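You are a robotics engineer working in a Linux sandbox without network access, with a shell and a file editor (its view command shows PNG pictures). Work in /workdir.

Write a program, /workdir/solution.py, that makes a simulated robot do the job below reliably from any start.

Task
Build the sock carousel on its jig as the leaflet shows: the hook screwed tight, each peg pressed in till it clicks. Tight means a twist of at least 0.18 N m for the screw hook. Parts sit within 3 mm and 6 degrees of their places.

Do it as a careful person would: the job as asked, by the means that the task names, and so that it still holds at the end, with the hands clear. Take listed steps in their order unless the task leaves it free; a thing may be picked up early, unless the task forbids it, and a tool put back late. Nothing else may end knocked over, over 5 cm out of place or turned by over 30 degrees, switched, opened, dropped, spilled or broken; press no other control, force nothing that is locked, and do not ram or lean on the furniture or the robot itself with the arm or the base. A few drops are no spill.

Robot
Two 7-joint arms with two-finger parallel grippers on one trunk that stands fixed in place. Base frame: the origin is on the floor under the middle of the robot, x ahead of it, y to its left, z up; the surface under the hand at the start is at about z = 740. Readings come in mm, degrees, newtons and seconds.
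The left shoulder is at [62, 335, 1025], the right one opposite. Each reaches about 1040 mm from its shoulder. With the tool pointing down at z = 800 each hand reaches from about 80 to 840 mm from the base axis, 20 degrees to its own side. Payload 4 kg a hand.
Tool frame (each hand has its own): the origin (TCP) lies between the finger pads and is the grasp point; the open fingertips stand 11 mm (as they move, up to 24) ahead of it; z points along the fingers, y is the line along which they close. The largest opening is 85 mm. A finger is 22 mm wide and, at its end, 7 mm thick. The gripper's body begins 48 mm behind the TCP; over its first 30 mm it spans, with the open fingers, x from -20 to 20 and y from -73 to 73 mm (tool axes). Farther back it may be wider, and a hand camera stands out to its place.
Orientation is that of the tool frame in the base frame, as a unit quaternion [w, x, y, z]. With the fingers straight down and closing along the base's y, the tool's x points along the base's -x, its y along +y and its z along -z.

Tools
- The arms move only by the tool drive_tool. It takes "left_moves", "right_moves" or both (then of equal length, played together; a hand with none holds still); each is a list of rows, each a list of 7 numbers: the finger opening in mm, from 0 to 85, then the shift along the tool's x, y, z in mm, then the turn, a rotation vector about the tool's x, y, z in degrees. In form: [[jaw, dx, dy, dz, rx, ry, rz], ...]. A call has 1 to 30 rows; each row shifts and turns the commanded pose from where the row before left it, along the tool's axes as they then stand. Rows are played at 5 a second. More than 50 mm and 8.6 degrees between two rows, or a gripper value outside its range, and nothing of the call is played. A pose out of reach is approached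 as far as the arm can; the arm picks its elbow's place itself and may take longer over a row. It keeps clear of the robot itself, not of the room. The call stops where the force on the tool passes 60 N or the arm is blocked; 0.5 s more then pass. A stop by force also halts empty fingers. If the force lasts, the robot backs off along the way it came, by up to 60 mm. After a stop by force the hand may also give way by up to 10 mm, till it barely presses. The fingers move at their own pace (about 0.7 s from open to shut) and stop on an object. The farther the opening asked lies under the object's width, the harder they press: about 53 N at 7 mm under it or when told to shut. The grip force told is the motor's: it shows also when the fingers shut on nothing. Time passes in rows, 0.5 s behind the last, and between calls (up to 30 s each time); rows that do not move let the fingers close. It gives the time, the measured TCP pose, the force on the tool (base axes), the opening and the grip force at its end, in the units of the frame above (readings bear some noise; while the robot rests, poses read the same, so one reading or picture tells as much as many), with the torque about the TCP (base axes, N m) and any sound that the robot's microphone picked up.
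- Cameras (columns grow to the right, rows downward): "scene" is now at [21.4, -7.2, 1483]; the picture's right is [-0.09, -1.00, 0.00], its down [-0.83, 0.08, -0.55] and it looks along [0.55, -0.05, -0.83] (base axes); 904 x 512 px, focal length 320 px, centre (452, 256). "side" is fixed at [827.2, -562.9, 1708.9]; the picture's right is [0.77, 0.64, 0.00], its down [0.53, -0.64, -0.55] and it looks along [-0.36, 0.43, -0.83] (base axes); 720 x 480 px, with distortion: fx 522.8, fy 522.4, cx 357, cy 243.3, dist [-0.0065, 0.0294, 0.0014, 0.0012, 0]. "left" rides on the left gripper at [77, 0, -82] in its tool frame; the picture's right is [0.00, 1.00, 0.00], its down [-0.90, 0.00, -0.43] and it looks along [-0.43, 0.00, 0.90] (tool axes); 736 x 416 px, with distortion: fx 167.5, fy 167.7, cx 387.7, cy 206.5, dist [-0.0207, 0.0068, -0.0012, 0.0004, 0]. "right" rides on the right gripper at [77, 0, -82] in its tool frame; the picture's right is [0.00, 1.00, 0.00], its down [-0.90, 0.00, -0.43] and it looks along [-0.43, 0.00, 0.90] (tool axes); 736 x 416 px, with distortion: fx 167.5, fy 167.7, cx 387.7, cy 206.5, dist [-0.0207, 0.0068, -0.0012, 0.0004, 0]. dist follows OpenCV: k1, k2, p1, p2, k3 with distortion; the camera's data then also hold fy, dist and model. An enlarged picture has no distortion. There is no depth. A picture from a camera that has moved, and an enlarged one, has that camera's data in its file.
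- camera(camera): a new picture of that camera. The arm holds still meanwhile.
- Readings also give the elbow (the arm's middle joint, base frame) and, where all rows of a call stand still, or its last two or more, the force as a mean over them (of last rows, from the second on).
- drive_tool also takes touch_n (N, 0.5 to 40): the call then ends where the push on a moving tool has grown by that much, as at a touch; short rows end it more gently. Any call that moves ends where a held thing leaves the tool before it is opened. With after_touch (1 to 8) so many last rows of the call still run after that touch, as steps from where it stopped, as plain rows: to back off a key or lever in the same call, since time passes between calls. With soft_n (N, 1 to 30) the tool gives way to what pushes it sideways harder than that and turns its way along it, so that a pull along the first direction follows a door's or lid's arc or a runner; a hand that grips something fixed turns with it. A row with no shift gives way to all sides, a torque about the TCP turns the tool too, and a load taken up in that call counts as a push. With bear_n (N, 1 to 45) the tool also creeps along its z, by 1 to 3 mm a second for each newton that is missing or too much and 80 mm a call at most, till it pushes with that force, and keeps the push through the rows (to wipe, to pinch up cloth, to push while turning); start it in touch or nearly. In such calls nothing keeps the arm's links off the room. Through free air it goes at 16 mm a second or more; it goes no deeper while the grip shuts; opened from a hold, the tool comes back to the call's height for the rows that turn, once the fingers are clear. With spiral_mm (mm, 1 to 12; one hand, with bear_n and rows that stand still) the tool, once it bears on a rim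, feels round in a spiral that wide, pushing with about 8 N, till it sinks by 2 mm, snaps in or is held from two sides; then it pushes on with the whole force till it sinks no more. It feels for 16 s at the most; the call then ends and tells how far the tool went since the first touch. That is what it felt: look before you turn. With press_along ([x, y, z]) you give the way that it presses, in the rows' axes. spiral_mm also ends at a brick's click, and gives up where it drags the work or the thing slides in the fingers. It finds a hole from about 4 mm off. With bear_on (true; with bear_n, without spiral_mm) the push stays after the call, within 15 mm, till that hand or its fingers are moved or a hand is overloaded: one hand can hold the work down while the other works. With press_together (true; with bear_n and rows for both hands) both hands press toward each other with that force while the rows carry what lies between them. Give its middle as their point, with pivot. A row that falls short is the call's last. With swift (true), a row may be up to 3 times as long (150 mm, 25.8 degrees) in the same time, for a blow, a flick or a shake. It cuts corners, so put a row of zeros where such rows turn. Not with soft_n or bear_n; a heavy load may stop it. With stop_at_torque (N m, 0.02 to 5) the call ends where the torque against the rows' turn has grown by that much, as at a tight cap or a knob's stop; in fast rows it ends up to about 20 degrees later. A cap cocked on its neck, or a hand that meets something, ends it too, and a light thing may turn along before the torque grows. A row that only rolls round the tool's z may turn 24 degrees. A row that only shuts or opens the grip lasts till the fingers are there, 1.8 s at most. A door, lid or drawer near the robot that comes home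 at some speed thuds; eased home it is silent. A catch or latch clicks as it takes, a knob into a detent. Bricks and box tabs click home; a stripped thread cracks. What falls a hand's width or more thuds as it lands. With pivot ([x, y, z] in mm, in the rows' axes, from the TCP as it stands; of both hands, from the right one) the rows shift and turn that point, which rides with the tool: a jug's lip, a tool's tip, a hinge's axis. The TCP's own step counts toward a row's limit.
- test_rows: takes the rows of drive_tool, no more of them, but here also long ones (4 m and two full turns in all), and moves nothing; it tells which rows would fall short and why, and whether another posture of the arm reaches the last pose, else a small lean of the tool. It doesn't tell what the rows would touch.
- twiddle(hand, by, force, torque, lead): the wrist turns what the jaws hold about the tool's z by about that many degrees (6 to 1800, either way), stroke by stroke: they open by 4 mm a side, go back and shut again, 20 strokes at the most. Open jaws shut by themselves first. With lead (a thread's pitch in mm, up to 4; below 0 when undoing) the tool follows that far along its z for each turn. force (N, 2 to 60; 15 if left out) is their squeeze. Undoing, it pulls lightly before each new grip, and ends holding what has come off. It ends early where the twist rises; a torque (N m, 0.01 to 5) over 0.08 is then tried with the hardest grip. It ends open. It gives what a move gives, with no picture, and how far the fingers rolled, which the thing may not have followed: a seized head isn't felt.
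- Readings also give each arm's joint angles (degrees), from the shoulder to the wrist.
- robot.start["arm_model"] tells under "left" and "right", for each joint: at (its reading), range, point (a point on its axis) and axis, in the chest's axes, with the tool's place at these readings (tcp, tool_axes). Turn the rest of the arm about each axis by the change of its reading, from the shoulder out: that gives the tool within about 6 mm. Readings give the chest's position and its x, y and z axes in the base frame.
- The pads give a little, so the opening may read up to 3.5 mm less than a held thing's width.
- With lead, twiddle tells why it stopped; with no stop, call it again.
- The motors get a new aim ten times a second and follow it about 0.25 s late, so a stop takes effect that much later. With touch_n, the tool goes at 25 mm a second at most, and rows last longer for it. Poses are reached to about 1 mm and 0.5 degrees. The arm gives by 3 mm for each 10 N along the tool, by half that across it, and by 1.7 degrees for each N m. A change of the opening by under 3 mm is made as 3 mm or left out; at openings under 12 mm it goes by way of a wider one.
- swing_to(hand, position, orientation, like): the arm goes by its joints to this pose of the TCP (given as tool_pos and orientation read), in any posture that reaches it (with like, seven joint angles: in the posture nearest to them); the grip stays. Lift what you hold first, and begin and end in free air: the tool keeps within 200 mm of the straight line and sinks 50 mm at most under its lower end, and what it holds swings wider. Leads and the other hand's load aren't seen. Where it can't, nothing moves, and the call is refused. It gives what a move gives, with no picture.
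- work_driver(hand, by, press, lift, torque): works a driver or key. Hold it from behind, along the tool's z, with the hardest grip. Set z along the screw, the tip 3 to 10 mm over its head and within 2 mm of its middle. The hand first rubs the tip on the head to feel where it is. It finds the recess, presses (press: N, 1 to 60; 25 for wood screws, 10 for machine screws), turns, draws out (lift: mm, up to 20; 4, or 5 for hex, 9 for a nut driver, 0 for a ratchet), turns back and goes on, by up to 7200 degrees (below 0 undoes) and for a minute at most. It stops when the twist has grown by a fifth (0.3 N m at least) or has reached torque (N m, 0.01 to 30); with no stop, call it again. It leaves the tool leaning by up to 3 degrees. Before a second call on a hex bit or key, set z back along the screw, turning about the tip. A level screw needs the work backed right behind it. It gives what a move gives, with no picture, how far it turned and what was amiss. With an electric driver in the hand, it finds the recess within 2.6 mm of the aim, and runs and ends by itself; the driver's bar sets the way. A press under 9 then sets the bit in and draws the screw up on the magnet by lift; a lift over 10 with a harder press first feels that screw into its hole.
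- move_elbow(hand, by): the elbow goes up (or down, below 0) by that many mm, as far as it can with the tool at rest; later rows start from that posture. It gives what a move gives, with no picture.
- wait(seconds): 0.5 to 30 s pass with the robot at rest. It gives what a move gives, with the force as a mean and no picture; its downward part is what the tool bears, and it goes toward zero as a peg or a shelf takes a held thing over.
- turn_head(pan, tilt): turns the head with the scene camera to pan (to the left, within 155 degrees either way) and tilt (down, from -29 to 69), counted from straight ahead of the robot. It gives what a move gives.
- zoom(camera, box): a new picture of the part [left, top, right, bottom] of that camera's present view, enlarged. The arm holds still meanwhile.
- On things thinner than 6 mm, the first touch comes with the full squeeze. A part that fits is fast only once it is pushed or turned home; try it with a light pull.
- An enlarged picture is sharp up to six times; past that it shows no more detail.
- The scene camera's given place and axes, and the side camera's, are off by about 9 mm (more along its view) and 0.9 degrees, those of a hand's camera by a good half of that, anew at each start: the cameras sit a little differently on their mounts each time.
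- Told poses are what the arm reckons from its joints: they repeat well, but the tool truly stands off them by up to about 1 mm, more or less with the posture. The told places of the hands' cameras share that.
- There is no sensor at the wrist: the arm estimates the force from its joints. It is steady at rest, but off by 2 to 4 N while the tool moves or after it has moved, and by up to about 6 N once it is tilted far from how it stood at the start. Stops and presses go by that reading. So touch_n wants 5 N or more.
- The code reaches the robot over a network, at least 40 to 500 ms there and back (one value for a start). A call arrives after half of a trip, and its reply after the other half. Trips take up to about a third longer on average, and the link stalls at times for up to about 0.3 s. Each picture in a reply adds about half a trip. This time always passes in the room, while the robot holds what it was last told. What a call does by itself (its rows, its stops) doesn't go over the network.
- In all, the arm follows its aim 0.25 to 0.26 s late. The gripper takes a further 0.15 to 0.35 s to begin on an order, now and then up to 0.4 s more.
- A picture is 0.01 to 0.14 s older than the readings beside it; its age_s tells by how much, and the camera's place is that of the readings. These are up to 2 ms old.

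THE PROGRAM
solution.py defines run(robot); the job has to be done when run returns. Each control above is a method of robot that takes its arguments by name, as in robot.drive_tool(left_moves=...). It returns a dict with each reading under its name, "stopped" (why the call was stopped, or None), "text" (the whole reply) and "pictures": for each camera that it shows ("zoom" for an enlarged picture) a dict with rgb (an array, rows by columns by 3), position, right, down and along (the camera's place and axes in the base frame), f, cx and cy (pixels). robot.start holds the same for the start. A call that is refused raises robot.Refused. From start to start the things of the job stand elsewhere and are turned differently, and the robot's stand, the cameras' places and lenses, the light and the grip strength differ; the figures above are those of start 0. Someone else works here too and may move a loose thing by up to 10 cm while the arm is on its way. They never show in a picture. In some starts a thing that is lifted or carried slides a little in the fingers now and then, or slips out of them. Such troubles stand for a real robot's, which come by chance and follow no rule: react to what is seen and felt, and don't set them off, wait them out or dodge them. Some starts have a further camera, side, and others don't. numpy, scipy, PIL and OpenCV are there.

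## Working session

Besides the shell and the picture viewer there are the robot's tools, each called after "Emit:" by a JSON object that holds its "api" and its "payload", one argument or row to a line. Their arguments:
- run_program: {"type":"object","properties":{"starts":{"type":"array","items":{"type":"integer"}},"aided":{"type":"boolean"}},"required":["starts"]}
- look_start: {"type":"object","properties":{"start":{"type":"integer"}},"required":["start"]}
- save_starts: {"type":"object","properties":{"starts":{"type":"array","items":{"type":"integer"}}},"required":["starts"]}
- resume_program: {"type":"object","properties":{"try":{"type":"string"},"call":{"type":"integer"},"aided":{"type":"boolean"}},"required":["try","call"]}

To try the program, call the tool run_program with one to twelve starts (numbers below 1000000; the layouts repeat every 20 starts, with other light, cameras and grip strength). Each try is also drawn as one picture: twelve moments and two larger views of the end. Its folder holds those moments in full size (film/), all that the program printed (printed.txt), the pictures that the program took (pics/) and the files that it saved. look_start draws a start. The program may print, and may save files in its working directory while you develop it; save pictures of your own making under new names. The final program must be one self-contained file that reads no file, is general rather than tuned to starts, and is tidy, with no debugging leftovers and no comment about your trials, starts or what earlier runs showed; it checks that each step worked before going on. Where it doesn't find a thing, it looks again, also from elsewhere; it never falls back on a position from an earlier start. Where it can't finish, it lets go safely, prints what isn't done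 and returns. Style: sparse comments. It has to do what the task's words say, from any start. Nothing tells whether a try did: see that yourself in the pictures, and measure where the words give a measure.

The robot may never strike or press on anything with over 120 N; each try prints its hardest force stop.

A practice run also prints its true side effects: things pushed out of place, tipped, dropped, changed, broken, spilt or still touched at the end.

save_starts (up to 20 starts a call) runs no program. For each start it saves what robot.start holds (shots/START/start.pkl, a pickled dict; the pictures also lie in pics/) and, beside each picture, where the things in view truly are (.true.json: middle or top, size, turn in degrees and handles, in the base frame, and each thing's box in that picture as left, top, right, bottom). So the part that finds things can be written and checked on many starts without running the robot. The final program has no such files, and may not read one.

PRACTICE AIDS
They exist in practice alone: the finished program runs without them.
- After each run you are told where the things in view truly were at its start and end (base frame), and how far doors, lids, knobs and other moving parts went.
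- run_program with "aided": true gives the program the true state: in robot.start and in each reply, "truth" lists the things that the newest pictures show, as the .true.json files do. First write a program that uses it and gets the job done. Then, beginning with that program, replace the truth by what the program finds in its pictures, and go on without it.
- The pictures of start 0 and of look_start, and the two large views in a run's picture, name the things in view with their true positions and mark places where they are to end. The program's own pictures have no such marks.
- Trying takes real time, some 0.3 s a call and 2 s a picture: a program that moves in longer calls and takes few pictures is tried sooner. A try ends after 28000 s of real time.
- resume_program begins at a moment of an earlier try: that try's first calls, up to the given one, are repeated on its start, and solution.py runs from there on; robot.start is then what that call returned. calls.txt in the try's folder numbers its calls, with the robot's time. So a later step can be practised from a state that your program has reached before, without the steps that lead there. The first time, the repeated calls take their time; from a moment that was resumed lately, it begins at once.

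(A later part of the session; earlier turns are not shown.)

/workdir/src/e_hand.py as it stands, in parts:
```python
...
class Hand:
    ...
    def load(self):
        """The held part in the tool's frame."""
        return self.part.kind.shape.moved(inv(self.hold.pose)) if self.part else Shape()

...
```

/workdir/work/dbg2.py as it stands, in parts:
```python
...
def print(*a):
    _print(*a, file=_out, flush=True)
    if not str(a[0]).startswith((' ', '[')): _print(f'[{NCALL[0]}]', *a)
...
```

```bash
cd /workdir && head -60 runs/039_start101/trace.txt | cut -c1-260; echo ......; grep -v -E "^    v[0-9]+ (sight|check_held|review)" runs/039_start109/trace.txt | head -90 | cut -c1-240
```

```text
[6] t13.7 survey 
[20] t32.5 calibrate right
   mount [ 6.01  4.83 -5.35] rv[ 0.28 -0.31  0.17] jig [ 6.6   0.73 -1.73] rv[-0.03 -0.09 -0.04]
[41] t57.6 calibrate left
   mount [ 3.19 -4.89 -2.77] rv[-0.22  0.09  0.67] jig [ 5.69 -0.42  0.37] rv[-0.18 -0.12 -0.63]
  traces#0 white [[256.0, 182.0, 759.0], [648.0, -4.0, 784.0], [622.0, 2.0, 770.0], [625.0, -26.0, 757.0], [653.0, -31.0, 767.0], [609.0, -11.0, 805.0], [318.0, 278.0, 762.0]]
  study#1 hub v18.. spot [256. 182. 759.] score 0.09 mid [257.31 221.77 747.08] tilt 84 true None 22s
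  swing left [106.9, -52.8, 75.7, 96.3, 50.8, 97.4, -60.6] -> [-28.4, 14.4, -7.9, 95.0, 2.2, 70.8, -9.8] None
  study#2 hub v25.. spot [648.  -4. 784.] score 0.15 mid [633.27  -6.7  761.11] tilt 84 true None 14s
  study#3 hub v32.. spot [622.   2. 770.] score 0.76 mid [640.27 -14.32 763.17] tilt 0 true None 21s
  traces#4 white [[256.0, 182.0, 759.0], [318.0, 278.0, 762.0]]
  study#5 cover v39.. spot [256. 182. 759.] score 0.14 mid [241.02 187.43 741.57] tilt 86 true None 12s
  study#6 cover v46.. spot [318. 278. 762.] score 0.05 mid [316.22 256.13 744.24] tilt 153 true None 12s
  swing left [105.7, -31.1, 102.0, 96.1, 31.1, 79.1, -38.2] -> [-27.6, 14.1, -7.0, 95.3, 1.9, 70.4, -9.7] None
  traces#7 white [[99.0, 330.0, 850.0], [946.0, 385.0, 825.0], [308.0, 92.0, 768.0]]
      TEST left hand would fall short: row 11, 12, 13, 14 (row 11: the arm would meet the robot's body; short by 4.0 mm and 1.0 degrees; no clear posture reaches the last pose from here)
      TEST left hand would fall short: row 11, 12, 13, 14 (row 11: the arm would meet the robot's body; short by 16.0 mm and 5.0 degrees; no clear posture reaches the last pose from here)
      TEST left hand would fall short: row 11, 12, 13, 14 (row 11: the arm would meet the robot's body; short by 22.0 mm and 6.0 degrees; no clear posture reaches the last pose from here)
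      TEST left hand would fall short: row 11, 12, 13, 14 (row 11: the arm would meet the robot's body; short by 18.0 mm and 5.0 degrees; no clear posture reaches the last pose from here)
      TEST left hand would fall short: row 12, 13, 14 (row 12: the arm would meet the robot's body; short by 15.0 mm and 4.0 degrees; no clear posture reaches the last pose from here; it does with the tool turned by [-19.0, 21.0, 9.0] degrees about the base ax
      TEST left hand would fall short: row 12, 13, 14 (row 12: the arm would meet the robot's body; short by 26.0 mm and 7.0 degrees; no clear posture reaches the last pose from here)
      TEST left hand would fall short: row 12, 13, 14 (row 12: the arm would meet the robot's body; short by 23.0 mm and 6.0 degrees; no clear posture reaches the last pose from here)
      TEST left hand would fall short: row 12, 13, 14 (row 12: the arm would meet the robot's body; short by 8.0 mm and 2.0 degrees; no clear posture reaches the last pose from here)
      TEST left hand would fall short: row 1, 2, 3, 4, 5, 6, 7, 8, 9, 10, 11, 12, 13, 14, 15, 16, 17, 18, 19, 20, 21 (row 1: the arm would meet the robot's body; short by 1.0 mm and 6.0 degrees; no clear posture reaches the last pose from here)
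      TEST left hand would fall short: row 1, 2, 3, 4, 5, 7 (row 1: the arm would meet the robot's body; short by 4.0 mm and 4.0 degrees; no clear posture reaches the last pose from here)
      TEST left hand would fall short: row 2, 3, 4, 5, 6, 7 (row 2: the arm would meet the robot's body; short by 3.0 mm and 3.0 degrees; no clear posture reaches the last pose from here; it does with the tool turned by [-9.0, 12.0, 0.0] degrees about the base
      TEST left hand would fall short: row 6, 7 (row 6: the arm would meet the robot's body; short by 9.0 mm and 7.0 degrees; no clear posture reaches the last pose from here)
      TEST left hand would fall short: row 6, 7 (row 6: the arm would meet the robot's body; short by 9.0 mm and 7.0 degrees; no clear posture reaches the last pose from here)
      TEST left hand would fall short: row 6, 7 (row 6: the arm would meet the robot's body; short by 9.0 mm and 7.0 degrees; no clear posture reaches the last pose from here)
      TEST left hand would fall short: row 6, 7 (row 6: the arm would meet the robot's body; short by 9.0 mm and 7.0 degrees; no clear posture reaches the last pose from here)
      TEST left hand would fall short: row 2, 3, 4, 5, 6, 7 (row 2: the arm would meet the robot's body; short by 6.0 mm and 3.0 degrees; no clear posture reaches the last pose from here)
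      TEST left hand would fall short: row 2, 3, 4, 5, 6, 7 (row 2: the arm would meet the robot's body; short by 6.0 mm and 3.0 degrees; no clear posture reaches the last pose from here)
      TEST left hand would fall short: row 3, 4, 5, 6, 7 (row 3: the arm would meet the robot's body; short by 10.0 mm and 6.0 degrees; no clear posture reaches the last pose from here)
      TEST left hand would fall short: row 4, 5, 6, 7 (row 4: the arm would meet the robot's body; short by 5.0 mm and 3.0 degrees; no clear posture reaches the last pose from here)
      TEST left hand would fall short: row 2, 3, 4, 5, 6, 7 (row 2: the arm would meet the robot's body; short by 5.0 mm and 4.0 degrees; no clear posture reaches the last pose from here)
      TEST left hand would fall short: row 3, 4, 5, 6, 7 (row 3: the arm would meet the robot's body; short by 3.0 mm and 3.0 degrees; no clear posture reaches the last pose from here)
      TEST left hand would fall short: row 6, 7 (row 6: the arm would meet the robot's body; short by 3.0 mm and 3.0 degrees; no clear posture reaches the last pose from here)
      TEST left hand would fall short: row 3, 4, 5, 6, 7 (row 3: the arm would meet the robot's body; short by 12.0 mm and 6.0 degrees; no clear posture reaches the last pose from here)
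      TEST left hand would fall short: row 3, 4, 5, 6, 7 (row 3: the arm would meet the robot's body; short by 13.0 mm and 7.0 degrees; no clear posture reaches the last pose from here)
      TEST left hand would fall short: row 2, 3, 4, 5, 6, 7 (row 2: the arm would meet the robot's body; short by 7.0 mm and 3.0 degrees; no clear posture reaches the last pose from here)
      TEST left hand would fall short: row 2, 3, 4, 5, 6, 7 (row 2: the arm would meet the robot's body; short by 7.0 mm and 4.0 degrees; no clear posture reaches the last pose from here)
  study#8 cover v57.. spot [ 99. 330. 850.] score 0.11 mid [100.87 314.82 911.07] tilt 86 true None 8s
      TEST left hand would fall short: row 1, 2, 3, 4, 5, 6, 7, 8, 9, 10, 11, 12, 13, 14, 15, 16 (row 1: the arm would meet the robot's body; short by 21.0 mm and 1.0 degrees; another posture of the arm reaches the last pose)
      TEST left hand would fall short: row 1, 2, 3, 4, 5, 6, 7, 8, 9, 10, 11, 12, 13, 14, 15, 16, 17 (row 1: the arm would meet the robot's body; short by 21.0 mm and 1.0 degrees; another posture of the arm reaches the last pose)
      TEST left hand would fall short: row 1, 2, 3, 4, 5, 6, 7, 8, 9, 10, 11, 12, 13, 14, 15, 16, 17, 18 (row 1: the arm would meet the robot's body; short by 21.0 mm and 1.0 degrees; another posture of the arm reaches the last pose)
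      TEST left hand would fall short: row 1, 2, 3, 4, 5, 6, 7, 8, 9, 10, 11, 12, 13, 14, 15, 16, 17, 18, 19 (row 1: the arm would meet the robot's body; short by 21.0 mm and 0.0 degrees; another posture of the arm reaches the last pose)
      TEST left hand would fall short: row 1, 2, 3, 4, 5, 6, 7, 8, 9, 10, 11, 12, 13, 14, 15, 16, 17 (row 1: the arm would meet the robot's body; short by 20.0 mm and 1.0 degrees; another posture of the arm reaches the last pose)
      TEST left hand would fall short: row 1, 2, 3, 4, 5, 6, 7, 8, 9, 10, 11, 12, 13, 14, 15, 16, 17 (row 1: the arm would meet the robot's body; short by 21.0 mm and 1.0 degrees; another posture of the arm reaches the last pose)
      TEST left hand would fall short: row 1, 2, 3, 4, 5, 6, 7, 8, 9, 10, 11, 12, 13, 14, 15, 16, 17, 18 (row 1: the arm would meet the robot's body; short by 21.0 mm and 0.0 degrees; another posture of the arm reaches the last pose)
      TEST left hand would fall short: row 1, 2, 3, 4, 5, 6, 7, 8, 9, 10, 11, 12, 13, 14, 15, 16, 17, 18 (row 1: the arm would meet the robot's body; short by 21.0 mm and 2.0 degrees; another posture of the arm reaches the last pose)
      TEST left hand would fall short: row 1, 2, 3, 4, 5, 6, 7, 8, 9, 10, 11, 12, 13, 14, 15, 16, 17, 18 (row 1: the arm would meet the robot's body; short by 21.0 mm and 2.0 degrees; another posture of the arm reaches the last pose)
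      TEST left hand would fall short: row 1, 2, 3, 4, 5, 6, 7, 8, 9, 10, 11, 12, 13, 14, 15, 16, 17, 18 (row 1: the arm would meet the robot's body; short by 21.0 mm and 2.0 degrees; another posture of the arm reaches the last pose)
      TEST left hand would fall short: row 1, 2, 3, 4, 5, 6, 7, 8, 9, 10, 11, 12, 13, 14, 15, 16, 17, 18 (row 1: the arm would meet the robot's body; short by 21.0 mm and 2.0 degrees; another posture of the arm reaches the last pose)
      TEST left hand would fall short: row 1, 2, 3, 4, 5, 6, 7, 8, 9, 10, 11, 12, 13, 14, 15, 16, 17, 18 (row 1: the arm would meet the robot's body; short by 20.0 mm and 2.0 degrees; another posture of the arm reaches the last pose)
      TEST left hand would fall short: row 1, 2, 3, 4, 5, 6, 7, 8, 9, 10, 11, 12, 13, 14, 15, 16, 17 (row 1: the arm would meet the robot's body; short by 21.0 mm and 2.0 degrees; another posture of the arm reaches the last pose)
      TEST left hand would fall short: row 1, 2, 3, 4, 5, 6, 7, 8, 9, 10, 11, 12, 13, 14, 15, 16, 17 (row 1: the arm would meet the robot's body; short by 21.0 mm and 2.0 degrees; another posture of the arm reaches the last pose)
      TEST left hand would fall short: row 1, 2, 3, 4, 5, 6, 7, 8, 9, 10, 11, 12, 13, 14, 15, 16, 17 (row 1: the arm would meet the robot's body; short by 21.0 mm and 2.0 degrees; another posture of the arm reaches the last pose)
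      TEST left hand would fall short: row 1, 2, 3, 4, 5, 6, 7, 8, 9, 10, 11, 12, 13, 14, 15, 16, 17, 18 (row 1: the arm would meet the robot's body; short by 21.0 mm and 3.0 degrees; another posture of the arm reaches the last pose)
      TEST left hand would fall short: row 1, 2, 3, 4, 5, 6, 7, 8, 9, 10, 11, 12, 13, 14, 15, 16 (row 1: the arm would meet the robot's body; short by 20.0 mm and 3.0 degrees; another posture of the arm reaches the last pose)
      TEST left hand would fall short: row 1, 2, 3, 4, 5, 6, 7, 8, 9, 10, 11, 12, 13, 14, 15, 16 (row 1: the arm would meet the robot's body; short by 21.0 mm and 3.0 degrees; another posture of the arm reaches the last pose)
......
[6] t12.9 survey 
[20] t27.5 calibrate right
   mount [ -0.87   1.07 -22.1 ] rv[-0.44 -0.66  0.26] jig [ 5.2  -4.33 -1.46] rv[-0.06 -0.06 -0.14]
[41] t50.1 calibrate left
   mount [6.4  0.7  1.58] rv[0.28 0.09 0.4 ] jig [ 5.89 -5.06 -0.09] rv[-0.15 -0.15 -0.31]
    [('hook', 544, -186, 754, 96), ('arm', 425, 275, 740, 0), ('arm', 629, 270, 740, 0), ('cover', 662, -72, 740, 0), ('arm', 505, 422, 740, 0), ('hub', 412, -471, 740, 0), ('arm', 343, 332, 740, 0)] yyrryryr missing []
[64] t77.1 grasp 
    pick right hub [ 412.9 -474.5  770.3] gap 58.0 lean 0 posture [382.  25. -67.]
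[75] t105.0 insert right hub#0 
    v22 locate [0.13 0.21 0.  ] rv[-0.   -0.   -0.01] 0.75 x 0.85
    miss [ 0.68  0.4  -0.09] F [-1.4 -1.   5. ] posture [574.  57.  46.]
    v23 inspect [-0.19 -0.03 -0.78] rv[-0.2  -0.06 -0.06] 0.87 x 0.91
[87] t124.3 grasp 
    pick left arm [424.7 283.1 767.1] gap 20.0 lean 0 posture [371.  23.  85.]
[98] t140.0 insert left arm#1 
    v28 locate [0.39 0.25 0.  ] rv[-0.  -0.  -0.3] 0.98 x 0.82
      [108] t159.6 left [518.2 104.7 849.2] F[1.2, -1.0, 0.6] gap 20 heard None  touch
    miss [-0.05 -0.45  0.92] F [ 1.2 -1.   0.6] posture [ 527.   51. -108.]
    v29 inspect [0.37 0.62 0.29] rv[1.32 0.34 0.13] 0.92 x 0.95
[111] t161.9 grasp 
    pick left arm [506.8 414.9 766.8] gap 20.0 lean 0 posture [454.  33. 100.]
[121] t178.1 insert left arm#4 
      [131] t196.1 left [518.5  -6.2 848.9] F[0.6, -0.8, 0.8] gap 20 heard None  touch
    miss [ 0.44 -0.18  0.24] F [ 0.6 -0.8  0.8] posture [586.  59.  -9.]
    v35 inspect [ 1.24 -0.22  0.52] rv[-0.97 -0.04 -0.46] 0.94 x 0.97
[134] t198.4 grasp 
Trying again: the fingers didn't shut squarely on the arm.
[151] t227.6 survey 
[165] t241.7 review 
    DD..D..........
  traces#0 teal [[355.0, 313.0, 770.0]]
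  study#1 arm v49.. spot [355. 313. 770.] score 0.61 mid [342.77 330.8  746.13] tilt 2 true None 16s
    [('cover', 665, -74, 740, 0), ('arm', 630, 271, 740, 0), ('hook', 542, -188, 754, 96), ('arm', 343, 331, 740, 2)] yyrryryr missing []
[209] t297.3 grasp 
Trying again: the fingers didn't shut squarely on the arm.
[225] t340.8 survey 
[239] t355.7 review 
    DD..D..........
  traces#2 teal [[326.0, 318.0, 766.0]]
  study#3 arm v69.. spot [326. 318. 766.] score 0.76 mid [317.11 329.51 745.8 ] tilt 0 true None 13s
    [('cover', 663, -75, 740, 0), ('hook', 544, -188, 754, 96), ('arm', 629, 270, 740, 0), ('arm', 317, 329, 740, 0)] yyrryryr missing []
[283] t414.0 grasp 
  swing left [121.9, -17.2, 136.7, 96.2, 12.5, 71.7, -18.1] -> [-28.7, 14.4, -8.0, 95.0, 2.0, 70.7, -9.8] None
Trying again: the arm isn't where it was.
[298] t461.4 survey 
[312] t476.3 review 
    DD..D..........
    [('cover', 663, -74, 740, 0), ('arm', 631, 270, 740, 0), ('hook', 544, -188, 754, 96), ('arm', 336, 260, 740, 0)] yyrryryr missing []
[335] t500.4 grasp 
Trying again: the fingers didn't shut squarely on the arm.
[351] t539.9 survey 
[365] t555.6 review 
    DD..D..........
  traces#4 teal [[322.0, 263.0, 760.0]]
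  study#5 arm v102.. spot [322. 263. 760.] score 0.64 mid [312.27 260.29 745.96] tilt 0 true None 14s
    [('cover', 664, -74, 740, 0), ('arm', 630, 269, 740, 0), ('hook', 544, -188, 754, 96), ('arm', 312, 260, 740, 0)] yyrryryr missing []
[409] t610.4 grasp 
Trying again: the fingers didn't shut squarely on the arm.
[425] t655.1 survey 
[439] t670.1 review 
    DD..D..........
  traces#6 teal [[321.0, 263.0, 759.0], [353.0, 301.0, 825.0]]
  study#7 arm v122.. spot [321. 263. 759.] score 0.83 mid [311.83 260.58 746.14] tilt 0 true None 14s
    [('arm', 629, 270, 740, 0), ('cover', 663, -74, 740, 0), ('hook', 544, -187, 754, 96), ('arm', 312, 261, 740, 0)] yyrryryr missing []
[483] t728.5 grasp 
Trying again: the fingers didn't shut squarely on the arm.
[499] t771.1 survey 
[513] t783.9 review 
    DD..D..........
  traces#8 teal [[314.0, 263.0, 760.0]]
  study#9 arm v142.. spot [314. 263. 760.] score 0.64 mid [303.86 261.95 745.97] tilt 0 true None 16s
    [('cover', 664, -73, 740, 0), ('arm', 630, 270, 740, 0), ('hook', 543, -187, 754, 96), ('arm', 304, 262, 740, 0)] yyrryryr missing []
[557] t839.6 grasp 
  swing left [126.3, -16.4, 142.6, 95.9, 10.6, 71.5, -16.0] -> [-27.7, 14.4, -7.1, 94.9, 2.0, 70.7, -9.9] None
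Trying again: the fingers didn't shut squarely on the arm.
[574] t890.3 survey 
[588] t904.7 review 
    DD..D..........
  traces#10 teal [[313.0, 264.0, 760.0]]
  study#11 arm v162.. spot [313. 264. 760.] score 0.71 mid [302.53 261.98 746.35] tilt 0 true None 17s
    [('cover', 663, -74, 740, 0), ('arm', 629, 270, 740, 0), ('hook', 544, -187, 754, 96), ('arm', 303, 262, 740, 0)] yyrryryr missing []
[632] t965.0 grasp 
  swing left [108.5, -25.6, 111.6, 96.3, 24.7, 75.4, -31.3] -> [-27.9, 14.3, -7.4, 95.0, 2.1, 70.7, -10.0] None
Trying again: the fingers didn't shut squarely on the arm.
[649] t1018.3 survey 
[663] t1031.9 review 
    DD..D..........
  traces#12 teal [[312.0, 265.0, 759.0]]
  study#13 arm v182.. spot [312. 265. 759.] score 0.78 mid [302.7  262.21 745.98] tilt 1 true None 14s
    [('arm', 631, 270, 740, 0), ('cover', 663, -74, 740, 0), ('hook', 544, -187, 754, 96), ('arm', 303, 262, 740, 1)] yyrryryr missing []
```

```bash
cd /workdir && sed -n 20,75p runs/039_start109/trace.txt | cut -c1-240; sed -n 134,153p runs/039_start109/calls.txt | cut -c1-300; ls runs/039_start109 runs/039_start109/film
```

```text
    v22 locate [0.13 0.21 0.  ] rv[-0.   -0.   -0.01] 0.75 x 0.85
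    miss [ 0.68  0.4  -0.09] F [-1.4 -1.   5. ] posture [574.  57.  46.]
    v23 inspect [-0.19 -0.03 -0.78] rv[-0.2  -0.06 -0.06] 0.87 x 0.91
[87] t124.3 grasp 
    v24 sight [ 0.96 -1.38  0.  ] rv[0. 0. 0.] 0.92 x 0.95
    v24 sight [-1.41  1.3   0.  ] rv[0.   0.   0.03] 0.69 x 0.62
    v24 sight [ 0.9  -1.35  0.  ] rv[ 0.    0.   -0.01] 0.93 x 0.76
    v24 sight [-1.4  1.3  0. ] rv[0.   0.   0.03] 0.78 x 0.58
    v25 sight [ 0.05 -0.21  0.  ] rv[ 0.    0.   -0.17] 0.89 x 0.93
    v25 sight [-0.04  0.19  0.  ] rv[ 0.    0.   -0.18] 0.60 x 0.58
    pick left arm [424.7 283.1 767.1] gap 20.0 lean 0 posture [371.  23.  85.]
    v26 check_held [-0.51 -0.01  0.3 ] rv[-0.04 -0.41  0.32] 0.90 x 0.93
[98] t140.0 insert left arm#1 
    v27 check_held [ 0.33  0.1  -0.58] rv[-0.14  0.4  -0.13] 0.95 x 0.91
    v28 locate [0.39 0.25 0.  ] rv[-0.  -0.  -0.3] 0.98 x 0.82
      [108] t159.6 left [518.2 104.7 849.2] F[1.2, -1.0, 0.6] gap 20 heard None  touch
    miss [-0.05 -0.45  0.92] F [ 1.2 -1.   0.6] posture [ 527.   51. -108.]
    v29 inspect [0.37 0.62 0.29] rv[1.32 0.34 0.13] 0.92 x 0.95
[111] t161.9 grasp 
    v30 sight [0.05 0.38 0.  ] rv[ 0.    0.   -0.05] 0.99 x 0.89
    v30 sight [-0.2  -0.36  0.  ] rv[ 0.    0.   -0.04] 0.73 x 0.59
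    v30 sight [0.07 0.37 0.  ] rv[ 0.    0.   -0.03] 1.00 x 0.77
    v30 sight [-0.19 -0.36  0.  ] rv[ 0.    0.   -0.04] 0.82 x 0.54
    v31 sight [0.2  0.42 0.  ] rv[ 0.    0.   -0.04] 0.89 x 0.85
    v31 sight [-0.53 -0.43  0.  ] rv[ 0.    0.   -0.07] 0.58 x 0.54
    pick left arm [506.8 414.9 766.8] gap 20.0 lean 0 posture [454.  33. 100.]
    v32 check_held [ 0.62  0.11 -1.14] rv[-0.18 -1.13 -0.31] 0.98 x 0.89
[121] t178.1 insert left arm#4 
    v33 check_held [-0.25  0.    0.06] rv[-0.14  1.13  0.16] 0.95 x 0.90
      [131] t196.1 left [518.5  -6.2 848.9] F[0.6, -0.8, 0.8] gap 20 heard None  touch
    miss [ 0.44 -0.18  0.24] F [ 0.6 -0.8  0.8] posture [586.  59.  -9.]
    v35 inspect [ 1.24 -0.22  0.52] rv[-0.97 -0.04 -0.46] 0.94 x 0.97
[134] t198.4 grasp 
    v36 sight [-0.46  2.38  0.  ] rv[0.   0.   0.16] 0.95 x 0.96
    v36 sight [ 1.92 -2.39  0.  ] rv[0.   0.   0.16] 0.60 x 0.57
    v36 sight [-0.4  2.4  0. ] rv[0.   0.   0.14] 0.92 x 0.79
    v36 sight [ 1.88 -2.39  0.  ] rv[0.   0.   0.15] 0.68 x 0.54
    v37 sight [-0.02 -1.41  0.  ] rv[0.   0.   0.07] 0.89 x 0.94
    v37 sight [0.01 1.53 0.  ] rv[0.   0.   0.19] 0.63 x 0.53
Trying again: the fingers didn't shut squarely on the arm.
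[151] t227.6 survey 
[165] t241.7 review 
    v42 review [ 0.98 -0.07  0.02] rv[0.19 0.15 0.18] 0.61 x 0.95
    v42 review [-1.52 -0.39 -0.56] rv[ 0.55 -0.58  0.12] 0.07 x 0.53
    v42 review [-1.65  0.1   0.24] rv[ 2.44 -0.74  0.01] 0.09 x 0.51
    v42 review [ 0.99 -0.22 -0.33] rv[ 0.06  0.12 -0.4 ] 0.53 x 0.95
    DD..D..........
  traces#0 teal [[355.0, 313.0, 770.0]]
  study#1 arm v49.. spot [355. 313. 770.] score 0.61 mid [342.77 330.8  746.13] tilt 2 true None 16s
    [('cover', 665, -74, 740, 0), ('arm', 630, 271, 740, 0), ('hook', 542, -188, 754, 96), ('arm', 343, 331, 740, 2)] yyrryryr missing []
[209] t297.3 grasp 
    v56 sight [-1.36 -0.59 -0.65] rv[0.  0.  0.3] 0.98 x 0.97
    v56 sight [-0.22 -3.55 -0.68] rv[0.   0.   3.31] 0.32 x 0.47
    v56 sight [-4.13  3.63 -0.66] rv[0.   0.   1.54] 0.44 x 0.52
    v56 sight [ 2.64 -4.59 -0.65] rv[0.  0.  0.3] 0.98 x 0.97
    v56 sight [ 2.64  3.41 -0.65] rv[0.  0.  0.3] 0.97 x 0.97
134 198.5 s zoom
135 199.1 s test_rows
136 202.2 s drive_tool
137 202.4 s test_rows
138 207.0 s drive_tool
139 207.0 s zoom
140 208.2 s drive_tool
141 211.1 s drive_tool
142 211.1 s zoom
143 213.1 s drive_tool
144 214.7 s drive_tool
145 215.7 s drive_tool
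146 216.6 s drive_tool
147 220.0 s drive_tool
148 221.3 s drive_tool
149 221.5 s test_rows
150 226.2 s drive_tool
151 227.6 s drive_tool
152 227.7 s test_rows
153 230.3 s drive_tool
runs/039_start109:
calls.txt
film
film.png
log2.pkl
pics
printed.txt
solution.py
trace.txt

runs/039_start109/film:
00_0s.png
01_59s.png
02_129s.png
03_259s.png
04_428s.png
05_668s.png
06_927s.png
07_1166s.png
08_1448s.png
09_2009s.png
10_2512s.png
11_3016s.png
```

```bash
cd /workdir && cat work/sv.py work/sm.py; cat src/c_kinds.py; cat src/g_plan.py
```

```text
# usage: sv.py run v1 v2 ... : show views with their fits
exec(open('/workdir/work/tk.py').read())
run=glob.glob(f'/workdir/runs/{sys.argv[1]}*')[0]
L=pickle.load(open(run+'/log2.pkl','rb'))
ims=[]
for a in sys.argv[2:]:
    n=int(a.rstrip('r')); e=L['views'][n]; im=cv2.imdecode(e['png'],1)[:,:,::-1].copy()
    fs=[f for f in L['fits'] if f['view']==n]
    if fs and not a.endswith('r'):
        f=max(fs,key=lambda f:f['share'])
        for u in f['px']: cv2.circle(im,tuple(np.round(u*16).astype(int)),12,(255,0,255),-1,cv2.LINE_AA,4)
        cv2.putText(im,f"{f['who']} {f['share']:.2f}",(60,20),0,.6,(0,0,255),2)
    cv2.putText(im,str(n),(5,20),0,.6,(0,0,255),2)
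    ims.append(im)
tile(ims,1 if len(ims)==1 else 2 if len(ims)<=6 else 3,'/workdir/work/o.png',1 if len(ims)<=6 else .75)
# usage: sm.py run:v[r] ... : show views of several runs with their FIRST fit
exec(open('/workdir/work/tk.py').read())
ims=[]
for a in sys.argv[1:]:
    r,a=a.split(':'); L=pickle.load(open(glob.glob(f'/workdir/runs/{r}')[0]+'/log2.pkl','rb'))
    n=int(a.rstrip('r')); e=L['views'][n]; im=cv2.imdecode(e['png'],1)[:,:,::-1].copy()
    fs=[f for f in L['fits'] if f['view']==n]
    if fs and not a.endswith('r'):
        f=fs[0]
        for u in f['px']: cv2.circle(im,tuple(np.round(u*16).astype(int)),12,(255,0,255),-1,cv2.LINE_AA,4)
        cv2.putText(im,f"{f['who']} {f['share']:.2f}",(200,20),0,.6,(0,0,255),2)
    cv2.putText(im,r+':'+str(n),(5,20),0,.6,(0,0,255),2)
    ims.append(im)
tile(ims,1 if len(ims)==1 else 2 if len(ims)<=6 else 3,'/workdir/work/o.png',1 if len(ims)<=4 else .75)
# ---------------------------------------------------------------- kinds of parts and their seats

class Lie:
    """A usual way for a part to lie on the table.

    `height` is that of its upper side, `yaws` are the turns that give outlines of their own, and
    `twins` the further turns that only its marks tell apart.
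    """

    def __init__(self, shape, pose, height, yaws=range(0, 360, 10), twins=(0,)):
        self.shape, self.pose = shape.moved(pose), pose
        self.height, self.yaws, self.twins = height, yaws, twins


class Grip:
    """The tool's pose in the part's frame."""

    def __init__(self, pose, width, cost=0.0):
        self.pose, self.width, self.cost = pose, width, cost


def pinches(tips, width, yaws=(0, 180), leans=(0, 9, -9, 17, -17, 25, -25), cost=0.0, lie=np.eye(4)):
    """Grips from above with the fingertips at `tips`, leaning about the line along which they close."""
    return [Grip(inv(lie) @ shift(*tips) @ shift(z=11 * abs(np.sin(np.radians(lean)))) @ turn(z=yaw) @ turn(y=lean)
                 @ downward(0, 0, finger_reach(width)), width, cost) for yaw in yaws for lean in leans]


def diameters(z, width, cost=0.0):
    return [((0, 0, z), turn(z=a)[:3, 0], width, cost) for a in range(0, 180, 15)]


class Kind:
    """A kind of part.

    `handles` are (point, closing line, width, cost) for gripping it however it lies. It fits its seat
    at the `turns`, enters it `entry` higher up, and is in once it stands less than `slack` too high.
    """

    def __init__(self, name, shape, colour, lies, grips, handles, turns, entry, slack):
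        self.name, self.shape, self.colour = name, shape, colour
        self.lies, self.grips, self.handles = lies, grips, handles
        self.turns, self.entry, self.slack = turns, entry, slack


def hub_kind():
    lies = [Lie(HUB, np.eye(4), 16, (0,), (0, 22, 45, 67))]
    grips = pinches((0, 0, 3), 58, range(45, 360, 90))
    grips += pinches((0, 0, 3), 58, [a for a in range(0, 360, 15) if a % 90 != 45], cost=0.5)
    return Kind("hub", HUB, "white", lies, grips, diameters(6, 58) + diameters(38, 8, 1), range(0, 360, 90), 8, 4)


def arm_kind():
    lies = [Lie(ARM, np.eye(4), 12, range(0, 180, 4), (0, 180)),
            Lie(ARM, shift(z=12) @ turn(x=180), 12, (), (0, 180))]
    grips = [grip for x, cost in ((-8, 0), (7, 0.3), (-26, 0.6)) for grip in pinches((x, 0, 2.5), 20, cost=cost)]
    handles = [((x, 0, 6), line, width, abs(x) / 40) for x in (-55, -26, 0, 30, 60)
               for line, width in (((0, 1, 0), 20), ((0, 0, 1), 12))]
    return Kind("arm", ARM, "teal", lies, grips, handles, (0,), 12, 3.5)


def cover_kind():
    lies = [Lie(COVER, np.eye(4), 10, (0,))]
    handles = diameters(5, 58) + [(apply(turn(z=a), (20, 0, 5)), (0, 0, 1), 10, 1) for a in range(0, 360, 45)]
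    return Kind("cover", COVER, "white", lies, pinches((0, 0, 2), 58, range(0, 360, 20)), handles,
                range(0, 360, 40), 24, 4)


def hook_kind():
    lies = [Lie(HOOK, shift(-35, 0, 14.4) @ turn(y=96) @ turn(z=roll), 12) for roll in (73, -73)]
    grips = list(RING_GRIPS)
    for lie in lies:
        grips += pinches((-26, 0, 3.5), 28, lie=lie.pose)
    for roll in range(3, 360, 10):
        grips += pinches((9.6, 0, 4.5), 19, (90, 270), (0,), 1.0, turn(y=90) @ turn(z=roll))
    handles = diameters(9, 28) + [((0, 0, 9.6), (0, 0, 1), 19, 2), ((0, 0, 76), (0, 1, 0), 7, 2)]
    return Kind("hook", HOOK, "teal", lies, grips, handles, range(0, 360, 20), 14, 3)


def peg_kind(colour):
    handles = [((0, 0, -17), (1, 0, 0), 19, 0), ((0, 0, -24), (0, 1, 0), 9, 0.5),
               ((0, 0, 7), (0, 1, 0), 14, 1), ((0, 0, 7), (1, 0, 0), 28, 1)]
    return Kind(colour + " peg", PEG, colour, [], pinches((0, 0, 3), 14), handles, (0, 180), 61, 12)


RING_GRIPS = pinches((0, 0, 41), 7, leans=(0,))
THUMBS = [grip for yaw in range(0, 360, 90) for lean in (0, 9, -9, 17, -17)
          for grip in pinches((-6 * np.sign(lean), 0, 14.9), 0, (0,), (lean,), yaw % 180 / 300, turn(z=yaw))]
KINDS = {"hub": hub_kind(), "arm": arm_kind(), "cover": cover_kind(), "hook": hook_kind(),
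         "red": peg_kind("red"), "yellow": peg_kind("yellow")}


class Part:
    """A part that isn't built in. It has a `lie` on the table, stands in a hole, or is `stray`."""

    def __init__(self, kind, pose, lie=None, stray=False):
        self.kind, self.pose, self.lie, self.stray = kind, pose, lie, stray

    @property
    def middle(self):
        return apply(self.pose, self.kind.shape.cloud.mean(0))

    def grips(self):
        grips = list(self.kind.grips)
        if tilt(self.pose) < 6 or (self.lie and self.lie.yaws):
            return grips
        up = self.pose[2, :3]
        for point, line, width, cost in self.kind.handles:
            if abs(up @ line) < 0.55:
                across = unit(np.cross(line, up))
                frame = shift(*point)
                frame[:3, :3] = np.c_[across, line, np.cross(across, line)]
                grips += [grip for grip in pinches((0, 0, -3.5), width, cost=cost, lie=inv(frame))
                          if self.kind.shape.clearance(apply(grip.pose, gripper_cloud(width + 8)[0])).min() > 0]
        return grips


class Seat:
    """A place in the carousel, in the jig's frame, and the seat whose part carries it."""

    def __init__(self, kind, place, base=None):
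        self.kind, self.place, self.base = KINDS[kind], place, base
        self.filled = self.done = False
        self.forced = False     # pushed with full force before, with no click: it had clicked already

    def fill(self, filled):
        """A peg isn't done before it has clicked."""
        self.filled, self.done = bool(filled), bool(filled) and self.kind.shape is not PEG


def carousel():
    hub = Seat("hub", shift(z=69.8))
    arms = [Seat("arm", turn(z=90 * k) @ shift(86.1, 0, 82.4), hub) for k in range(4)]
    cover = Seat("cover", shift(z=94.6), hub)
    pegs = [Seat(colour, arm.place @ shift(x, 0, 12), arm) for colour, x in SLOTS.items() for arm in arms]
    return [hub, *arms, cover, Seat("hook", shift(z=104.6), cover), *pegs]


# ---------------------------------------------------------------- planning

HOVER = 60.0    # how far over a grip the hand stops to look
BACK = 70.0     # how far the hands draw back from a part that they pass
SLANT = 130.0   # the straight way in to a part that is hemmed in
BOUNDS = np.array([(-np.inf, -630, TABLE), (930, 750, np.inf)])     # the table, and walls that may stand beside it


def spare(room, tools, gap, load=np.zeros((0, 3))):
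    """The least room, in mm, that the gripper and its load have to spare at these tool poses."""
    points, needs = gripper_cloud(round(gap))
    points, needs = np.vstack([points, load]), np.r_[needs, np.full(len(load), 3.0)]
    world = np.vstack([apply(T, points) for T in tools])
    gaps = np.minimum(room.clearance(world), np.minimum(world - BOUNDS[0], BOUNDS[1] - world).min(1))
    return (gaps.reshape(len(tools), -1) - needs).min()


def cheapest(options):
    """Of (cost, check, value), the value that is cheapest once its slow check is added, and that cost."""
    found, least = None, np.inf
    for cost, check, value in sorted(options, key=lambda option: option[0]):
        if cost >= least:
            break
        cost += check()
        if cost < least:
            found, least = value, cost
    return found, least


class Stance:
    """A hand that comes from above to hold a part at a pose with a grip."""

    def __init__(self, hand, pose, grip, room, hover=HOVER):
        self.hand, self.pose, self.grip, self.room, self.hover = hand, pose, grip, room, hover
        self.tool = pose @ grip.pose
        self.above = shift(z=hover) @ self.tool
        self.jaw = min(grip.width + 20, 82)
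        self.strain = np.inf
        lean = tilt(self.tool @ FLIP)
        if lean < 33:
            self.strain = max(hand.strain(self.tool), hand.strain(self.above)) + (lean / 20) ** 2 + grip.cost / 2
            self.strain += hand.doubt(self.tool)

    @cached_property
    def squeeze(self):
        """A cost for want of room. It also narrows the opening where that helps."""
        width = self.grip.width
        tools = [shift(z=z) @ self.tool for z in (3, 18, 38, self.hover)]
        shut = spare(self.room, tools[:1], width)
        if shut < 0:
            return np.inf
        costs = {}
        for more, cost in ((22, 0.0), (14, 0.1), (8, 0.6)) if width else ((0, 0.0),):
            free = min(shut, spare(self.room, tools, width + more))
            costs[width + more] = cost + 2 * ramp(-free, -3.2, 0) if free >= 0 else np.inf
            if free > 3.2:
                break
        self.jaw = min(costs, key=costs.get)
        return costs[self.jaw]


def stances(hand, poses, grips, room, hover=HOVER):
    made = (Stance(hand, pose, grip, room, hover) for pose in poses for grip in grips)
    return [stance for stance in made if stance.strain < np.inf]


def easiest(options):
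    return cheapest((stance.strain, lambda s=stance: s.squeeze, stance) for stance in options)[0]


def direct(takes, gives):
    """The best of the stances for picking up that also serves for setting down, and the cost of both."""
    onward = {}
    for give in gives:
        onward.setdefault((give.hand, give.grip), []).append(give)
    return cheapest((take.strain + give.strain, lambda t=take, g=give: t.squeeze + g.squeeze, take)
                    for take in takes for give in onward.get((take.hand, take.grip), ()))


def covered(part, room):
    """Whether a part that lies low down would catch on something if it were lifted."""
    points = apply(part.pose, part.kind.shape.cloud)
    lifted = np.vstack([points + (0, 0, z) for z in range(20, 130, 10)])
    return points[:, 2].max() < TABLE + 66 and room.clearance(lifted).min() < 2


def slants(part):
    """Grips from any side, however askew, for a part that is hemmed in."""
    shape = part.kind.shape
    grid = lattice(shape.cloud.min(0) + 0.5, shape.cloud.max(0), 2.5).reshape(-1, 3)
    body = apply(part.pose, grid[shape.clearance(grid) < 0])
    for yaw in range(0, 360, 12):
        frame = shift(*part.middle[:2]) @ turn(z=yaw)
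        along, _, up = apply(inv(frame), body).T
        for x, lean in product(np.arange(along.min() + 4, along.max() - 3, 9), range(-65, 66, 13)):
            low = up[np.abs(along - x) < 25].min() + 1.5 + 11 * abs(np.sin(np.radians(lean)))
            tips = frame @ shift(x, 0, low) @ turn(y=lean) @ FLIP
            u, v, w = apply(inv(tips), body).T
            inside, held = (np.abs(u) < 14) & (w < 2), np.sum((np.abs(u) < 10) & (w < -1))
            across, halves = v[inside], (v[inside & (u < 0)], v[inside & (u >= 0)])
            if held < 25 or min(map(len, halves)) == 0 or abs(np.ptp(halves[0]) - np.ptp(halves[1])) > 10:
                continue
            if (width := np.ptp(across) + 2.5) < 75:
                tool = tips @ shift(y=across.min() + np.ptp(across) / 2, z=-finger_reach(0.75 * width))
                yield Grip(inv(part.pose) @ tool, width, width / 20 + 60 / held + (lean / 40) ** 2)


def way_in(hands, part, room):
    """The hand and the grip that get best at a part that is hemmed in, or None."""
    def tight(grip):
        tool, jaw = part.pose @ grip.pose, grip.width + 9
        way = [tool @ shift(z=-back) for back in np.linspace(15, SLANT, 6)]
        way += [shift(z=z) @ way[-1] for z in (30, 60, 100)]
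        load = apply(inv(grip.pose), part.kind.shape.cloud)
        free = (spare(room, [tool], jaw) > -1.5 and spare(room, way, jaw) > 0 and spare(room, way, jaw, load) > -4
                and part.kind.shape.clearance(apply(grip.pose, gripper_cloud(round(jaw))[0])).min() > 0)
        return 0 if free else np.inf

    options = []
    for grip, hand in product(slants(part), hands):
        tool = part.pose @ grip.pose
        cost = grip.cost + max(hand.strain(tool), hand.strain(tool @ shift(z=-SLANT))) + hand.doubt(tool)
        options.append((cost, partial(tight, grip), (hand, grip)))
    return cheapest(options)[0]


def route(hand, goal, room):
    """Poses to the goal that rise no higher than needed and keep the wrist off its stops, or None."""
    start = hand.aim
    gap = hand.gap if hand.part else max(hand.gap, hand.jaw)
    load = hand.load.cloud
    at_goal = spare(room, [goal], gap, load)
    if at_goal < -2:
        return None
    enough = min(16, spare(room, [start], gap, load), at_goal) - 1.5
    rolled = -hand.sign * hand.read("joint angles")[6]

    def rolls(poses):
        return np.unwrap([rolled] + [hand.posture(T)[2] for T in [start, *poses]], period=360)[1:]

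    extra = min((0, 360, -360), key=lambda more: np.abs(rolls(between(start, goal, more))).max() + abs(more) / 99)
    for height in np.arange(min(start[2, 3], goal[2, 3]), TABLE + 480, 25):
        A, B = (shift(z=max(height - T[2, 3], 0)) @ T for T in (start, goal))
        poses = [hand.within_reach(T) for T in between(start, A) + between(A, B, extra) + between(B, goal)] or [goal]
        middles = [shift(*(T - U)[:3, 3] / 2) @ U for T, U in zip([start, *poses], poses)]
        if spare(room, poses + middles, gap, load) >= enough:
            return poses
    return None


def passing_jaws(hold, grip):
    """Openings with which one hand can let go and the other take hold, or None where they'd clash."""
    far = shift(z=TABLE + 1000)
    jaws = []
    for mine, other in ((hold, grip), (grip, hold)):
        room = Shape().add(gripper_shape(other.width), far @ other.pose)
        tools = [far @ mine.pose @ shift(z=-back) for back in (0, 20, 45)]
        if spare(room, tools[:1], mine.width) < 2:
            return None
        jaws.append(next((mine.width + more for more in (22, 12) if spare(room, tools, mine.width + more) > 0), None))
    return jaws if all(jaws) else None


def meeting(shape, giver, hold, taker, grip, room, x):
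    """The part's pose in the air at which the hands can best pass it, and the cost."""
    def tight(ways):
        roomy = (spare(room, tools, own.width + 22, apply(inv(own.pose), shape.cloud)) > 25 for _, own, tools in ways)
        return 0 if all(roomy) else np.inf

    a, b = hold.pose[:3, 2], grip.pose[:3, 2]
    across = unit(a - b)
    up = -unit(a + b + 0.01 * hold.pose[:3, 0])
    up = unit(up - across * (up @ across))
    R = np.eye(4)
    R[:3, :3] = [taker.sign * np.cross(across, up), taker.sign * across, up]
    R = R @ shift(*-(hold.pose + grip.pose)[:3, 3] / 2)
    pitches = range(0, 360, 30) if a @ b < -0.6 else (0, 25, -25)
    options = []
    for y, z, pitch in product(range(-250, 251, 100), range(110, 380, 45), pitches):
        T = shift(x, y, TABLE + z) @ turn(y=pitch) @ R
        ways = [(hand, own, [T @ own.pose, T @ own.pose @ shift(z=-BACK)])
                for hand, own in ((giver, hold), (taker, grip))]
        cost = z / 150 + sum(max(map(hand.strain, tools)) + hand.doubt(tools[0]) for hand, _, tools in ways)
        options.append((cost, partial(tight, ways), T))
    return cheapest(options)


def crowding(group):
    """A cost for want of room, with the hands in these stances at once."""
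    cost = sum(stance.squeeze for stance in group)
    if len(group) == 2:
        a, b = group
        crossed = a.hand.sign * (a.tool - b.tool)[1, 3] < 0
        if crossed or spare(Shape().add(gripper_shape(0), a.tool), [b.tool], 0) < 25:
            return np.inf
        cost += sum(abs(stance.hand.posture(stance.tool)[2]) for stance in group) / 180
    return cost
```

```bash
cd /workdir && python - <<'E'
import pickle, numpy as np
np.set_printoptions(precision=2, suppress=True, linewidth=200)
L=pickle.load(open('runs/039_start109/log2.pkl','rb'))
for n in list(range(18,40))+[56,57,58]:
    v=L['views'][n]; print(n, v['side'], v['call'], v['gap'], v['told'][:3,3], v['pose'][:3,3])
E
python work/sv.py 039_start109 36 37 24 25; cat runs/039_start109/printed.txt | tail -12 | cut -c1-400
```

```text
18 right 69 80 [ 412.  -543.8  895.7] [ 412.89 -552.28  916.14]
19 right 72 80 [ 413.9 -547.7  842. ] [ 414.91 -556.35  862.36]
20 right 75 58 [ 413.7 -547.8  902.6] [ 414.69 -556.44  922.96]
21 right 78 58 [460.8 121.3 926.5] [460.07 129.88 946.9 ]
22 right 79 58 [460.9 121.4 926.6] [460.17 129.98 947.  ]
23 right 87 80 [462.5 126.4 955.1] [461.69 134.99 975.49]
24 left 92 42 [443.1 357.6 909.6] [449.03 354.84 908.5 ]
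25 left 95 42 [442.6 357.8 848.9] [448.54 355.08 847.75]
26 left 98 20 [443.  357.7 908.7] [448.94 354.98 907.55]
27 left 101 20 [464.9  49.2 957. ] [461.29  54.65 955.87]
28 left 102 20 [465.   48.9 957.2] [461.4   54.35 956.07]
29 left 111 42 [463.8  51.3 976.3] [460.2   56.75 975.14]
30 left 115 42 [483.  486.8 908.2] [489.46 487.83 907.09]
31 left 118 42 [479.5 486.8 848.3] [485.96 487.81 847.19]
32 left 121 20 [480.3 486.7 908.3] [486.76 487.72 907.19]
33 left 124 20 [568.6 -59.9 957.6] [563.12 -63.44 956.37]
34 left 125 20 [568.5 -59.7 957.2] [563.03 -63.24 955.98]
35 left 134 42 [571.4 -61.4 976.4] [565.91 -64.92 975.21]
36 right 139 42 [328.3 380.8 906. ] [326.39 385.93 927.46]
37 right 142 42 [331.3 380.6 860. ] [329.39 385.52 881.51]
38 left 154 85 [ 482.1  155.2 1162.2] [ 488.51  153.93 1161.08]
39 left 157 85 [ 481.1  457.5 1160.7] [ 487.5   456.17 1159.58]
56 right 214 42 [363.6 236.8 888.1] [367.23 225.81 906.98]
57 right 217 42 [363.6 231.5 836.5] [367.23 220.36 855.29]
58 left 228 85 [ 480.1  157.2 1162.2] [ 486.5   155.86 1161.07]
[1349] Trying again: the fingers didn't shut squarely on the cover.
[1422] Trying again: the fingers didn't shut squarely on the cover.
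[1497] Trying again: the fingers didn't shut squarely on the cover.
[1570] Trying again: the fingers didn't shut squarely on the cover.
[1643] Trying again: the fingers didn't shut squarely on the cover.
[1716] Trying again: the fingers didn't shut squarely on the cover.
[1790] Trying again: the fingers didn't shut squarely on the cover.
[1842] Trying again: the fingers didn't shut squarely on the cover.
[1894] Trying again: the fingers didn't shut squarely on the cover.
[1946] Trying again: the fingers didn't shut squarely on the cover.
[1946] Stopped: one step failed again and again. Not done: cover, hook, red peg, red peg, red peg, red peg, yellow peg, yellow peg, yellow peg, yellow peg
[1951] real 4409s robot 3015.6 calls 1951 views 522
```

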